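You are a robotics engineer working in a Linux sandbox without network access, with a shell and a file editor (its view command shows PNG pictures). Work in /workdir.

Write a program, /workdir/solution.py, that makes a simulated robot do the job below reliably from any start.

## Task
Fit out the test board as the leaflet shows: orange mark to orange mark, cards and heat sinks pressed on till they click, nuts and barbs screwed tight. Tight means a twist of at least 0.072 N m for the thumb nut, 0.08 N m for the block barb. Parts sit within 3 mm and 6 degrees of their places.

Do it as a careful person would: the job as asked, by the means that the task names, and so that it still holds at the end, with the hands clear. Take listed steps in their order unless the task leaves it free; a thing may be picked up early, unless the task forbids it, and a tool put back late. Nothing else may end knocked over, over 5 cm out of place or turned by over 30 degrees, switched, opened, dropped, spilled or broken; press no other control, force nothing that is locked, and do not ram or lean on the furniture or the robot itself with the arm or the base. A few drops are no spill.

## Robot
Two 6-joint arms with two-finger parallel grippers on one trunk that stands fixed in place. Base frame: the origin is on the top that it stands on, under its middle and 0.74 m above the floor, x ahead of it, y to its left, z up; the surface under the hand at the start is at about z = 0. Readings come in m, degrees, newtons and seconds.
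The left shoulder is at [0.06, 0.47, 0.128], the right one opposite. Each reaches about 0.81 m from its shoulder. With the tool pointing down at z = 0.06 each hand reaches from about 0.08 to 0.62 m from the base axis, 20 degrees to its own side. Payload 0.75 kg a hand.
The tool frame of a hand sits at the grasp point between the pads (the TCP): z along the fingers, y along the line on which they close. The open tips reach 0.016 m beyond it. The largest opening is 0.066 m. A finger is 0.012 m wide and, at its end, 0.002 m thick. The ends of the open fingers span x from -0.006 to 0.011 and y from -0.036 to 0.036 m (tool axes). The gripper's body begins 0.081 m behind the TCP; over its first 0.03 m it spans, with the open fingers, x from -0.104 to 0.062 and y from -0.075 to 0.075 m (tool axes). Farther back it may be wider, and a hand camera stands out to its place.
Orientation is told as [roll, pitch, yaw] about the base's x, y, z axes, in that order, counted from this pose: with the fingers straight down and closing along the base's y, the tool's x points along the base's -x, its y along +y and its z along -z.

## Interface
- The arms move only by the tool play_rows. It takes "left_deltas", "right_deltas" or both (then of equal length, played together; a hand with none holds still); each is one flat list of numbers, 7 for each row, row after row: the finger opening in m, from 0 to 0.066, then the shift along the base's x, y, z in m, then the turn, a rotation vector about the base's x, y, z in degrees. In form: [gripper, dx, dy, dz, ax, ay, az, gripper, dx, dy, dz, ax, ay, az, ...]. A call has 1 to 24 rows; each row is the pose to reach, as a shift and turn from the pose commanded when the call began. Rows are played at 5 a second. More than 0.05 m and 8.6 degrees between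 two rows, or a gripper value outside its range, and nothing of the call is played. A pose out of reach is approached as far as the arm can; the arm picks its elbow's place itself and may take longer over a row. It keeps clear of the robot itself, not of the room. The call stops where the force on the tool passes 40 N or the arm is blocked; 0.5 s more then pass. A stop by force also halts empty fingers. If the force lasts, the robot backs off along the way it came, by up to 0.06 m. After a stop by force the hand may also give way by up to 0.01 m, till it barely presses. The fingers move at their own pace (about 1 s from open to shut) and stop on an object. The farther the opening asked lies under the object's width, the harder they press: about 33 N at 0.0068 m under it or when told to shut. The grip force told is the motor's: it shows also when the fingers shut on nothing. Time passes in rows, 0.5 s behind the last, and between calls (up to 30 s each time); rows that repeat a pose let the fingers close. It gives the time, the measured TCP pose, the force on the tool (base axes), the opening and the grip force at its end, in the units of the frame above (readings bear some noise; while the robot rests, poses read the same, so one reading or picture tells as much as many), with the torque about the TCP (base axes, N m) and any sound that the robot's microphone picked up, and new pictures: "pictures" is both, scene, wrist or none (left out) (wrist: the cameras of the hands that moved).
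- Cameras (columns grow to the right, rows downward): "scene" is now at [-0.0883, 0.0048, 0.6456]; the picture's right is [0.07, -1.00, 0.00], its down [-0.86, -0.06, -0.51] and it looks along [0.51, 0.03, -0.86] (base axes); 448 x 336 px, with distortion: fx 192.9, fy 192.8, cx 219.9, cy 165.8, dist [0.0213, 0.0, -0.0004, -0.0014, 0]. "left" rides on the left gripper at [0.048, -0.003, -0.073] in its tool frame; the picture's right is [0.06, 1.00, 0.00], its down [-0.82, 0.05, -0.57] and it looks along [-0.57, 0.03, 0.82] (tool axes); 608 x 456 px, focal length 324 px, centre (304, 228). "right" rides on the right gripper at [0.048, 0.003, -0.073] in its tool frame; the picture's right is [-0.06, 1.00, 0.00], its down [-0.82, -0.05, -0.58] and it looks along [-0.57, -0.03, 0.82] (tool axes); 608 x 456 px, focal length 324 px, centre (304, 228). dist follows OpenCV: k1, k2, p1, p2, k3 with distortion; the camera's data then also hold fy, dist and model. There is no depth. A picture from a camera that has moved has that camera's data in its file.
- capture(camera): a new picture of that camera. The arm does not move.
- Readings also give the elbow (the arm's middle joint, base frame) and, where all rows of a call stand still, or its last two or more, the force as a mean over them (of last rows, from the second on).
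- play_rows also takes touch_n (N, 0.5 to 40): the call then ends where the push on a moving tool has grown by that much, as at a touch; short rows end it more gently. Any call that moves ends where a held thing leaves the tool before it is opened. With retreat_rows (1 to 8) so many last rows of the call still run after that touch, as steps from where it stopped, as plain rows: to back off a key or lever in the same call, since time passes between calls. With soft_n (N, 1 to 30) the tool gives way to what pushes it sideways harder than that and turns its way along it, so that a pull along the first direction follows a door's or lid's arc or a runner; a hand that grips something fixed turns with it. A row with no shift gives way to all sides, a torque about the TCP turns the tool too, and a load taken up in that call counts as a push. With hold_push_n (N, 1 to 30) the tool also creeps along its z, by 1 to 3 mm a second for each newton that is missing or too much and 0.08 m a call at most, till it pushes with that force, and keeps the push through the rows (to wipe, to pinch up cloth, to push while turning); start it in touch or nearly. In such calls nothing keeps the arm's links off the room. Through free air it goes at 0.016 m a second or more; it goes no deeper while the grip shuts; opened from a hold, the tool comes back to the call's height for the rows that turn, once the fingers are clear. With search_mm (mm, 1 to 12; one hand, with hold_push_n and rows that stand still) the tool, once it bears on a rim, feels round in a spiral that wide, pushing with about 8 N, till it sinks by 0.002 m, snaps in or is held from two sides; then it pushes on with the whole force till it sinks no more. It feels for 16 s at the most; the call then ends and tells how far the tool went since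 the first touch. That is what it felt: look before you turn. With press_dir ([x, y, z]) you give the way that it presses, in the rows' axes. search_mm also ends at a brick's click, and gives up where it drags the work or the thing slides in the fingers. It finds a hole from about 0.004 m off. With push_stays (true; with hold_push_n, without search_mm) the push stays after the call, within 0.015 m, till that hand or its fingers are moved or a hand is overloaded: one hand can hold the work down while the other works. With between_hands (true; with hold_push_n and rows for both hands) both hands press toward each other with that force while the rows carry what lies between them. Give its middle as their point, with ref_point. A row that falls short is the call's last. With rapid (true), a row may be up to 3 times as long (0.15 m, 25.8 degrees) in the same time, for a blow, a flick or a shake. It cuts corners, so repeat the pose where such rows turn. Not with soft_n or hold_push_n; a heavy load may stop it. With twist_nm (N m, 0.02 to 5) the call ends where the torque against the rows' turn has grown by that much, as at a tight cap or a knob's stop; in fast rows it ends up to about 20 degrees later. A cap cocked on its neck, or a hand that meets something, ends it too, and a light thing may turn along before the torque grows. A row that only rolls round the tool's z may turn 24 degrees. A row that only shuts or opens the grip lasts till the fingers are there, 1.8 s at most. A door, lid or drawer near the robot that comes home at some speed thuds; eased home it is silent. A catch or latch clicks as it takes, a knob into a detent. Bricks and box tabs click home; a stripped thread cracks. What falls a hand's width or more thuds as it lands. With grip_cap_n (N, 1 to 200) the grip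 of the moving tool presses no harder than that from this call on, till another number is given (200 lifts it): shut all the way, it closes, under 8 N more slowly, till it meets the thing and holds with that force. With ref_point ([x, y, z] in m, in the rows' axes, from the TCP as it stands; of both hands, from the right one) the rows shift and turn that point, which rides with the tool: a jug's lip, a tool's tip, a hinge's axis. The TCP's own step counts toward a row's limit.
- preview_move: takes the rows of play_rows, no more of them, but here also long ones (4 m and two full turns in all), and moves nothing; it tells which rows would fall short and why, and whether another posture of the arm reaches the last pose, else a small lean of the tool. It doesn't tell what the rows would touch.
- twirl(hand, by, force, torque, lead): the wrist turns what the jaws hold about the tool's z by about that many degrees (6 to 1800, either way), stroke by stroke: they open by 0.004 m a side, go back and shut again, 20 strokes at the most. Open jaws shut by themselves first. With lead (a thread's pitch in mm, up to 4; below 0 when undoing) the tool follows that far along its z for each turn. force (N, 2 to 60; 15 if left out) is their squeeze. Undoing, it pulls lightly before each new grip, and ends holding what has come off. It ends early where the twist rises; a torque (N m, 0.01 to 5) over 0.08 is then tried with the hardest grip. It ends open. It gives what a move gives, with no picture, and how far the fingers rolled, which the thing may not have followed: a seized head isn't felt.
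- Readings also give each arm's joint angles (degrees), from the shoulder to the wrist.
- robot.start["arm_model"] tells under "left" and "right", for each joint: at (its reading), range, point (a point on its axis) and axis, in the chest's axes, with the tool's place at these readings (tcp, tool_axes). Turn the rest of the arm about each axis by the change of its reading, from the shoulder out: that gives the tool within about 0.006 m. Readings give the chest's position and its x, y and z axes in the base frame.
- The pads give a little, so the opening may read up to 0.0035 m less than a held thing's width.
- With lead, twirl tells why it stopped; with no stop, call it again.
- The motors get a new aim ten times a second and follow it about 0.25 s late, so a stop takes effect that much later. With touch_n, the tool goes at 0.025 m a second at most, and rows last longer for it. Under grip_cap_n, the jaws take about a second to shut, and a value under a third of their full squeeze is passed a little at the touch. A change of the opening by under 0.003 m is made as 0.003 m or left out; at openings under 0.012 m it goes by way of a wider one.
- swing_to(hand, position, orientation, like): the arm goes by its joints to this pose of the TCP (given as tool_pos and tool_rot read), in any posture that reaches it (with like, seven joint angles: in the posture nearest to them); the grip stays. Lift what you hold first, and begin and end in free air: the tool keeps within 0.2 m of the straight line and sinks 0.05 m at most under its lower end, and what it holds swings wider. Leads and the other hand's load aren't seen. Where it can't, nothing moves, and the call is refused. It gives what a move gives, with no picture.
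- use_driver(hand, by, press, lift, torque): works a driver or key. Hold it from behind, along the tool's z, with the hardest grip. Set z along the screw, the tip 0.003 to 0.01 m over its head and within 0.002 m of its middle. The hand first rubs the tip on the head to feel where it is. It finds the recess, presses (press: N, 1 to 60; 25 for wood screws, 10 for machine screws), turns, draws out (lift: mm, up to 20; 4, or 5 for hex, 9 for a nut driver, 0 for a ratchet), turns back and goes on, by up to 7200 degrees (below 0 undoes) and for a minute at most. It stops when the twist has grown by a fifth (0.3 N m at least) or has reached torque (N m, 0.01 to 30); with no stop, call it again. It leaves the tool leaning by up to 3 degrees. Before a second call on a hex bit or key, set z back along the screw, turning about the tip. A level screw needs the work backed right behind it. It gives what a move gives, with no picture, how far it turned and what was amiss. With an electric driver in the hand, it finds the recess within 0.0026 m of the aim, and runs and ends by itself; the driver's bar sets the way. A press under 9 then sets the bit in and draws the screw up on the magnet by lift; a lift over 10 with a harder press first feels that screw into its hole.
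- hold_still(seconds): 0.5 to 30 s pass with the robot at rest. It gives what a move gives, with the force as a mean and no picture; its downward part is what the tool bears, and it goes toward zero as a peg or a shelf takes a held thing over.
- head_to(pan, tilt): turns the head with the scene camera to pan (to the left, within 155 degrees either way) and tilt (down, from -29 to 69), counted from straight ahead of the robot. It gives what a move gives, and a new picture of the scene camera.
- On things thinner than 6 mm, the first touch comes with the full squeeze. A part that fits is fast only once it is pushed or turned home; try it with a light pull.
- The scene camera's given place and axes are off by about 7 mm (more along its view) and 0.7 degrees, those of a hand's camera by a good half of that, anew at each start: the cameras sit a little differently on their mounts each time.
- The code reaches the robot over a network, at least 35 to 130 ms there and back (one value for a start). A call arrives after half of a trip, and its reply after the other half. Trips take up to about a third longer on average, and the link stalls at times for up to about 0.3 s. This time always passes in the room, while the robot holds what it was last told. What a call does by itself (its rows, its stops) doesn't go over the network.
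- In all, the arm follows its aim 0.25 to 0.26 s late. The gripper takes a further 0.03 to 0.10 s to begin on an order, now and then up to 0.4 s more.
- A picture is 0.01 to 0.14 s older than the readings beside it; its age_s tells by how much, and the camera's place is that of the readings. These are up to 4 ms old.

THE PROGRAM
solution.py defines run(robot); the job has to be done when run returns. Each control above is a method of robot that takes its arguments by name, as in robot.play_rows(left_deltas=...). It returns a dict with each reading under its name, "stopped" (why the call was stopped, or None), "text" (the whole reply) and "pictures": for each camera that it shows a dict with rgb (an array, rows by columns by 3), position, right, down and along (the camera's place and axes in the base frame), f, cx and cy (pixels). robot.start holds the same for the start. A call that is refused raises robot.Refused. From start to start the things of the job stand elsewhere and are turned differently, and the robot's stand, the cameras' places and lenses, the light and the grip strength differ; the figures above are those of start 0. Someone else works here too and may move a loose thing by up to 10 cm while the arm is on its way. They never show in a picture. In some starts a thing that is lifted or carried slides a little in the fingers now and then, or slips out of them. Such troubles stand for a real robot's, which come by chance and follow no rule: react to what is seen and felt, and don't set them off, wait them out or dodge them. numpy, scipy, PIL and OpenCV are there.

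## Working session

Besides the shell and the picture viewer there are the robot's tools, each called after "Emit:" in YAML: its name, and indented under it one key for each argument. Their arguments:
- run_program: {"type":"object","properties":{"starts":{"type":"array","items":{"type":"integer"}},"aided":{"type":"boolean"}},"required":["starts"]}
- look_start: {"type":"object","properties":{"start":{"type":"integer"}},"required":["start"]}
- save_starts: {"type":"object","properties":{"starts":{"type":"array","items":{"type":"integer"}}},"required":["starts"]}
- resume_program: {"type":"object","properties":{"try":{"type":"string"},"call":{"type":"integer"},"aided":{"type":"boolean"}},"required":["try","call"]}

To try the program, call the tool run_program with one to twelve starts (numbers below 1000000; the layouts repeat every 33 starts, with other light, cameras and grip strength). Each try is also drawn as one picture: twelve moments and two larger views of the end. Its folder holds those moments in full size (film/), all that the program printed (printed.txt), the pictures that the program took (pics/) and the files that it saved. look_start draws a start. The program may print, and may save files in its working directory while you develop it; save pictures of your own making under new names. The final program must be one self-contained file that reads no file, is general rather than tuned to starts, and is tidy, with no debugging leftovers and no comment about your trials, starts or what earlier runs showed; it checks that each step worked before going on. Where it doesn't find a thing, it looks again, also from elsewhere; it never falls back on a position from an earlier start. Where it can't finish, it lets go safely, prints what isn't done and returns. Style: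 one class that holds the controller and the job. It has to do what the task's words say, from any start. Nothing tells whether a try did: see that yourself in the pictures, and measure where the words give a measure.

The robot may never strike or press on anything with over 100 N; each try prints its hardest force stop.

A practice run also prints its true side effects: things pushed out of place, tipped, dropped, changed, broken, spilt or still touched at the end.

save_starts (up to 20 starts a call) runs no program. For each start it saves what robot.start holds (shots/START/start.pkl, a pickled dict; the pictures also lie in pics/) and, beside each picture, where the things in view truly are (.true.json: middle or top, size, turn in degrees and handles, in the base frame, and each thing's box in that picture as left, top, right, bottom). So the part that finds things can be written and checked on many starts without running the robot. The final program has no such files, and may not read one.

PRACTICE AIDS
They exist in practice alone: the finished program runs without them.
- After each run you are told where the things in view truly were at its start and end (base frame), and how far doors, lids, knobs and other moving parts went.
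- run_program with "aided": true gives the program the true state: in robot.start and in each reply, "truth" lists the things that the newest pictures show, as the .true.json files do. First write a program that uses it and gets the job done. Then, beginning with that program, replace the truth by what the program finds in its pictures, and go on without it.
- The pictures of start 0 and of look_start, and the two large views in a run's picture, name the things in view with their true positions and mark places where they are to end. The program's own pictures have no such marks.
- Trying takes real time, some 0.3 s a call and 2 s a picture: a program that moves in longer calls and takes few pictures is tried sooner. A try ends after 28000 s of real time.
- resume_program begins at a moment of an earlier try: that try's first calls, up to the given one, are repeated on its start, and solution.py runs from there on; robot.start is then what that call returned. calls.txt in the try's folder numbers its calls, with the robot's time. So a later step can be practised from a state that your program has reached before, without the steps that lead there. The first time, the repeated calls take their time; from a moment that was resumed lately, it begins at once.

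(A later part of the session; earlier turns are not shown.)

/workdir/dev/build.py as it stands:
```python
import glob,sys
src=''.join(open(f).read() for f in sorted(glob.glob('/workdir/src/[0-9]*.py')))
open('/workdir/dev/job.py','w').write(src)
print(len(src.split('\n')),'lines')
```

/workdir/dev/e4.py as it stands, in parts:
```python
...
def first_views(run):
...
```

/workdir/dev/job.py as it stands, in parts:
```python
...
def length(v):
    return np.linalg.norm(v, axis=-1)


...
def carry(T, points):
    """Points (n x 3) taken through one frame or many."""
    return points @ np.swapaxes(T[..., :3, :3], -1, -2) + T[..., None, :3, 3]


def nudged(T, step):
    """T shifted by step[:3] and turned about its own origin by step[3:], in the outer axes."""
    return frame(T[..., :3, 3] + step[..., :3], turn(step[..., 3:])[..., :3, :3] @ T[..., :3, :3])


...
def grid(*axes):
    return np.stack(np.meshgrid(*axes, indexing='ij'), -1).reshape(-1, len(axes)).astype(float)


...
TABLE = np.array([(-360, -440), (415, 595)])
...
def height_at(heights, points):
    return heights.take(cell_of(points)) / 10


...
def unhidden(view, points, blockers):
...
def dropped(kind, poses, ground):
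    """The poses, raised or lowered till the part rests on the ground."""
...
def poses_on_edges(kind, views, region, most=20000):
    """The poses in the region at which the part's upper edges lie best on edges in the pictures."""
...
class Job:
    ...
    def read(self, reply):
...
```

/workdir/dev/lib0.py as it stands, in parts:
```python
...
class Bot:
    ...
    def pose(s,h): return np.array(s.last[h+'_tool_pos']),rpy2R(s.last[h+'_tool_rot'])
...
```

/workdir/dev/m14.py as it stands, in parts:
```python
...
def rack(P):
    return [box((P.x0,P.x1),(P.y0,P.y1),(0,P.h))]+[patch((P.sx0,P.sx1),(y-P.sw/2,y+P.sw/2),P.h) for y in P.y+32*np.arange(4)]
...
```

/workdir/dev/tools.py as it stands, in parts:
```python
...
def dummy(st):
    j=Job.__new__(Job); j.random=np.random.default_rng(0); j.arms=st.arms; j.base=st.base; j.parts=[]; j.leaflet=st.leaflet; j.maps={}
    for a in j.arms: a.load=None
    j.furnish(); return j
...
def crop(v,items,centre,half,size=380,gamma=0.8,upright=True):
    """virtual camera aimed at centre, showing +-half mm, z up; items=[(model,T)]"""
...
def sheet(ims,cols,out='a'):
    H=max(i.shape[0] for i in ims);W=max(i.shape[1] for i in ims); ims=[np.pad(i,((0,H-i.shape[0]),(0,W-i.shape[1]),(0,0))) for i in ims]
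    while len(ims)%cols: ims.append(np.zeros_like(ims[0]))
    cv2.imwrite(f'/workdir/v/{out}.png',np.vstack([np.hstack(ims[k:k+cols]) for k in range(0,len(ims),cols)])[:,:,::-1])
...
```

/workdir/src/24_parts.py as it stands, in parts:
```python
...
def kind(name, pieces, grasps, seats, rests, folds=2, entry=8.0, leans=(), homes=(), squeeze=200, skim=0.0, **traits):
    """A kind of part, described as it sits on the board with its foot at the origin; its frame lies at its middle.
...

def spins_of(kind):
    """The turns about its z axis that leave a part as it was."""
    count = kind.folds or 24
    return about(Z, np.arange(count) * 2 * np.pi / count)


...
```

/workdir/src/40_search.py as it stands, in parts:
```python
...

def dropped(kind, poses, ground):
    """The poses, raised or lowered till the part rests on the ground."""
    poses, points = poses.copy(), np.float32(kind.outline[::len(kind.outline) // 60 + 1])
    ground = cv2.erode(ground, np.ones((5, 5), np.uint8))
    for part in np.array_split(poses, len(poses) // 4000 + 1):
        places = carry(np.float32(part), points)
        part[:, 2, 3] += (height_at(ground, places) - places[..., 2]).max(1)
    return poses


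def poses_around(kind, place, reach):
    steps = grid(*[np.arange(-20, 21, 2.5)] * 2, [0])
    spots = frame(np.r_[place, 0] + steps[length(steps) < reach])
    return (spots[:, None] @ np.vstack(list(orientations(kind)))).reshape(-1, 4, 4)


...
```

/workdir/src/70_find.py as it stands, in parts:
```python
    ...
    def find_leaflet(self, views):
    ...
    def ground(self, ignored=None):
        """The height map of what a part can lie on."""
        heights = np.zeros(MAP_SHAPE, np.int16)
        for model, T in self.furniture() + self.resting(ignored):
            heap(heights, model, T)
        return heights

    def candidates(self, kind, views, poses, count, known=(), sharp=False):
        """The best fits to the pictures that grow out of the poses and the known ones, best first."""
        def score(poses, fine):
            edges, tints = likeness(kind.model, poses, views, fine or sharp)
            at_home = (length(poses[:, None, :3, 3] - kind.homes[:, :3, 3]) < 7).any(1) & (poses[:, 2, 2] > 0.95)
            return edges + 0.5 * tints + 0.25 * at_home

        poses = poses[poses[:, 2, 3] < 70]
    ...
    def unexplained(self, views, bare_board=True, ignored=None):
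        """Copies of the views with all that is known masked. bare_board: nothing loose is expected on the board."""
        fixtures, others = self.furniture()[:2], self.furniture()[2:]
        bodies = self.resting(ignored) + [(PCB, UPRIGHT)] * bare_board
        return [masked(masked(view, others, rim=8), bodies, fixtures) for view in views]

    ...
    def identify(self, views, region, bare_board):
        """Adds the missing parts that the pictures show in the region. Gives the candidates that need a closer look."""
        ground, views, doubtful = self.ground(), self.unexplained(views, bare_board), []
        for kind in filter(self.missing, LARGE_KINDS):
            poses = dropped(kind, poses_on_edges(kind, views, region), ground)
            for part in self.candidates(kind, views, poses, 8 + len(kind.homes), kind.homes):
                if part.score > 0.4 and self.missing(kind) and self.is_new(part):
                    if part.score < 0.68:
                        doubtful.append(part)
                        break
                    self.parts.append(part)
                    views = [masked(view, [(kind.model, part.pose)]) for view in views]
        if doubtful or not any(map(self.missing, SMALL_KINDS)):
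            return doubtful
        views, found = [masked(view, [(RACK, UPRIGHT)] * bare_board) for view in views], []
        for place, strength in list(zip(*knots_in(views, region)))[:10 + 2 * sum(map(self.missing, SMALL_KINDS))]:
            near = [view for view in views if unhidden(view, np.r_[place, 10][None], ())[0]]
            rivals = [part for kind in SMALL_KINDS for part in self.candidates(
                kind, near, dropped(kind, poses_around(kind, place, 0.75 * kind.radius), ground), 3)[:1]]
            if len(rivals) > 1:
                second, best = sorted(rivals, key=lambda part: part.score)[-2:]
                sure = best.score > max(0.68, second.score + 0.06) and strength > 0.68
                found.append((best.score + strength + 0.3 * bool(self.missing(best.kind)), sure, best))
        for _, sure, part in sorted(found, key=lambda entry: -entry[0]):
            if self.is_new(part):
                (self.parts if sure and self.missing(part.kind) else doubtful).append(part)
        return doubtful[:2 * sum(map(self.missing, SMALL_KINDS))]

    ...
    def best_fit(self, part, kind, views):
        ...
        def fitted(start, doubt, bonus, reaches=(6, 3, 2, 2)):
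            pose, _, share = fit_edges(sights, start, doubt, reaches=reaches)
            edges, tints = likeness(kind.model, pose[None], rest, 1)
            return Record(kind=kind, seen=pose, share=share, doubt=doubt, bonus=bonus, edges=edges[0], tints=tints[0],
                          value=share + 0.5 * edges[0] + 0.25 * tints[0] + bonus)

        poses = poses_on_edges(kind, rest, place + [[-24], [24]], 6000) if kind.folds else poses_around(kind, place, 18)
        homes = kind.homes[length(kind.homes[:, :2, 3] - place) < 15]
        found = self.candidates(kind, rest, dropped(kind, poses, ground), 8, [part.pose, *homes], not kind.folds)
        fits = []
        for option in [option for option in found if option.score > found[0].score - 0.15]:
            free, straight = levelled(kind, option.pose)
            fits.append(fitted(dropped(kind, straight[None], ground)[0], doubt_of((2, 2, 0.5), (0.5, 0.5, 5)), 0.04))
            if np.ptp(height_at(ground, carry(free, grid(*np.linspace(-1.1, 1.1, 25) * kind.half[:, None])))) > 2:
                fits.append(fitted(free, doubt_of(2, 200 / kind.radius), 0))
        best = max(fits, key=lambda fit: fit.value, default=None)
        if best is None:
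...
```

```bash
cd /workdir && python3 - <<'E'
p='src/70_find.py'; s=open(p).read()
s=s.replace("""            at_home = (length(poses[:, None, :3, 3] - kind.homes[:, :3, 3]) < 7).any(1) & (poses[:, 2, 2] > 0.95)
            return edges + 0.5 * tints + 0.25 * at_home
""","""            return edges + 0.5 * tints + 0.25 * at_home(kind, poses)
""")
s=s.replace("value=share + 0.5 * edges[0] + 0.25 * tints[0] + bonus)","value=share + 0.5 * edges[0] + 0.25 * (tints[0] + at_home(kind, pose[None])[0]) + bonus)")
open(p,'w').write(s)
p='src/24_parts.py'; s=open(p).read()
s=s.replace('''def spins_of(kind):''','''def at_home(kind, poses):
    """At which of the poses the part stands in a groove of its rack."""
    return (length(poses[:, None, :3, 3] - kind.homes[:, :3, 3]) < 6).any(1) & (poses[:, 2, 2] > 0.985)


def spins_of(kind):''')
open(p,'w').write(s)
E
python3 dev/build.py; cat > dev/e9.py <<'E'
import sys,re; sys.path.insert(0,'/workdir/dev')
from tools import *
from e4 import first_views
ims=[]
for run,name in [('013_start3','graphics card'),('013_start3','square heat sink'),('013_start20','water block')]:
    V,st,T=first_views(run); j=dummy(st); j.blanks=[]; print(run,j.leaflet is not None and j.leaflet[:2,3])
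    if j.leaflet is None: j.find_leaflet(V); print(j.leaflet[:2,3] if j.leaflet is not None else None)
    U=j.unexplained(V)
    c=[t for t in T if t[0]==name][0][1]
    near=sorted([v for v in U if unhidden(v,c[None],v.blockers)[0]],key=lambda v:length(v.pose[:3,3]-c))
    k=KIND[name]; P=dropped(k,poses_on_edges(k,U,TABLE),j.ground()); C=j.candidates(k,U,P,8+len(k.homes),k.homes); print(name,c,[(p.pose[:3,3].round().tolist(),round(float(p.score),2)) for p in C[:4]])
    for v in near[:5]:
        w=Record(**{**vars(v),'rgb':np.uint8(v.rgb*np.where(v.colours>=254,0.6,1)[...,None])}); ims+=[crop(w,[(k.model,C[0].pose)],c,k.radius+30,300)]
sheet(ims,5)
E
python3 dev/e9.py
```

```text
1960 lines
013_start3 False
[320.68  20.33]
graphics card [179. 130.  17.] [([177.0, 136.0, 13.0], 0.47), ([177.0, 135.0, 27.0], 0.46), ([164.0, 138.0, 18.0], 0.46), ([177.0, 135.0, 31.0], 0.44)]
013_start3 False
[320.68  20.33]
square heat sink [225. 284.   8.] [([224.0, 284.0, 8.0], 0.83), ([224.0, 285.0, 8.0], 0.82), ([224.0, 285.0, 6.0], 0.8), ([223.0, 287.0, 5.0], 0.73)]
013_start20 False
[317.19  28.19]
water block [ 192. -283.   14.] [([192.0, -283.0, 14.0], 0.94), ([191.0, -283.0, 14.0], 0.93), ([192.0, -283.0, 13.0], 0.93), ([191.0, -283.0, 13.0], 0.93)]
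```

View /workdir/v/a.png

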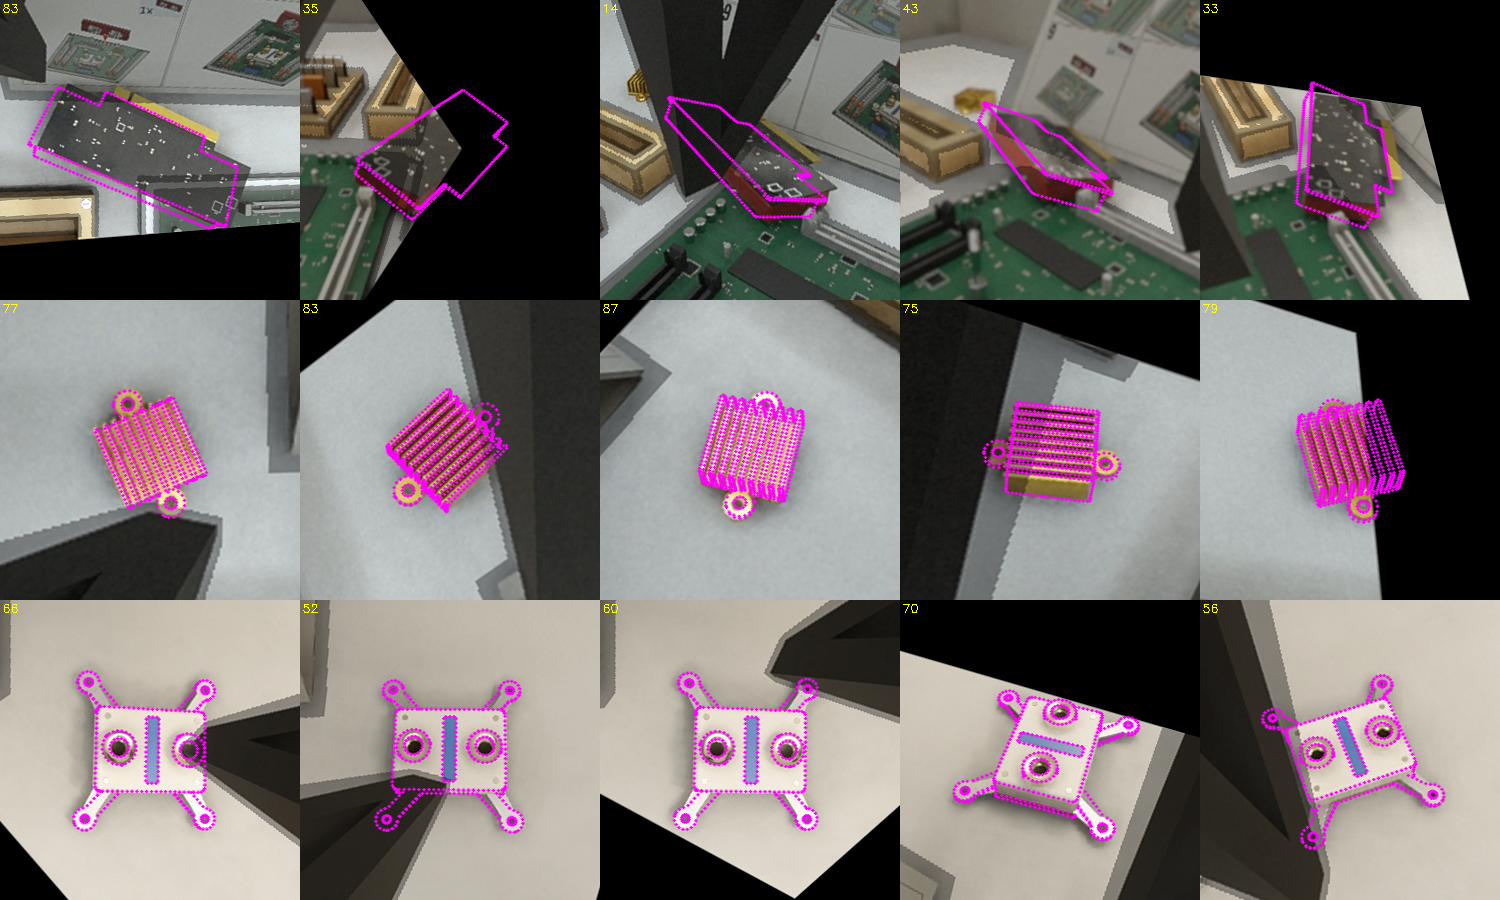

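```bash
cd /workdir && python3 - <<'E'
p='src/40_search.py'; s=open(p).read()
a=s.index("def dropped("); b=s.index("def poses_around")
s=s[:a]+'''def dropped(kind, poses, ground, tips=False):
    """The poses, raised or lowered till the part rests on the ground. tips: it also tips over till it lies lowest."""
    poses, points = poses.copy(), np.float32(kind.outline[::len(kind.outline) // 100 + 1])
    ground = cv2.erode(ground, np.ones((5, 5), np.uint8))
    for part in np.array_split(poses, len(poses) // 2000 + 1):
        places = carry(np.float32(part), points)
        under = height_at(ground, places)
        lifts, rows = np.float32(under - places[..., 2]), np.flatnonzero(tips & (np.ptp(under, axis=1) > 2))
        levers = np.float32(places[rows, :, :2] - part[rows, None, :2, 3]).transpose(0, 2, 1)
        for size in (0.16, 0.08, 0.08, 0.04, 0.02) * bool(len(rows)):
            slopes = np.float32(size * grid((0, -1, 1), (0, -1, 1)))
            trials = lifts[rows, None] - slopes @ levers
            best = trials.max(2).argmin(1)
            lifts[rows] = trials[np.arange(len(rows)), best]
            part[rows] = nudged(part[rows], slopes[best] @ [(0, 0, 0, 0, -1, 0), (0, 0, 0, 1, 0, 0)])
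        part[:, 2, 3] += lifts.max(1)
    return poses


'''+s[b:]
open(p,'w').write(s)
p='src/70_find.py'; s=open(p).read()
s=s.replace("poses = dropped(kind, poses_on_edges(kind, views, region), ground)","poses = dropped(kind, poses_on_edges(kind, views, region), ground, True)")
s=s.replace("found = self.candidates(kind, rest, dropped(kind, poses, ground), 8,","found = self.candidates(kind, rest, dropped(kind, poses, ground, kind.folds > 0), 8,")
open(p,'w').write(s)
E
python3 dev/build.py; sed -i 's/j.ground()); C=/j.ground(),True); C=/; s/for run,name in .*/for run,name in [(r,"graphics card") for r in sys.argv[1:]]:/; s/c=\[t for t in T if t\[0\]==name\]\[0\]\[1\]/c=None/; s/^    near=sorted.*//; s/    for v in near\[:5\]:/    c=C[0].pose[:3,3]; near=sorted([v for v in U if unhidden(v,c[None],v.blockers)[0]],key=lambda v:length(v.pose[:3,3]-c))\n    for v in near[:5]:/; s/print(name,c,/print([(t[1],t[2]["tilt"]) for t in T if t[0]==name],/' dev/e9.py; time python3 dev/e9.py 013_start3 013_start13 013_start16 013_start20
```

```text
1969 lines
013_start3 False
[320.68  20.33]
[(array([179., 130.,  17.]), 80)] [([172.0, 135.0, 16.0], 0.57), ([177.0, 134.0, 24.0], 0.5), ([171.0, 113.0, 24.0], 0.47), ([180.0, 135.0, 11.0], 0.46)]
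013_start13 False
[325.56  16.34]
[(array([-124.,   93.,   10.]), 83)] [([-124.0, 92.0, 11.0], 0.81), ([-125.0, 94.0, 10.0], 0.81), ([-110.0, 90.0, 14.0], 0.7), ([-125.0, 97.0, 7.0], 0.66)]
013_start16 False
[320.66   8.76]
[] [([-116.0, 130.0, 11.0], 0.69), ([-116.0, 130.0, 11.0], 0.68), ([-115.0, 130.0, 16.0], 0.52), ([-124.0, 128.0, 10.0], 0.5)]
013_start20 False
[317.19  28.19]
[] [([34.0, 132.0, 21.0], 0.77), ([33.0, 129.0, 22.0], 0.71), ([30.0, 133.0, 22.0], 0.7), ([43.0, 133.0, 23.0], 0.65)]
real	0m31.638s
user	0m34.647s
sys	0m0.842s
```

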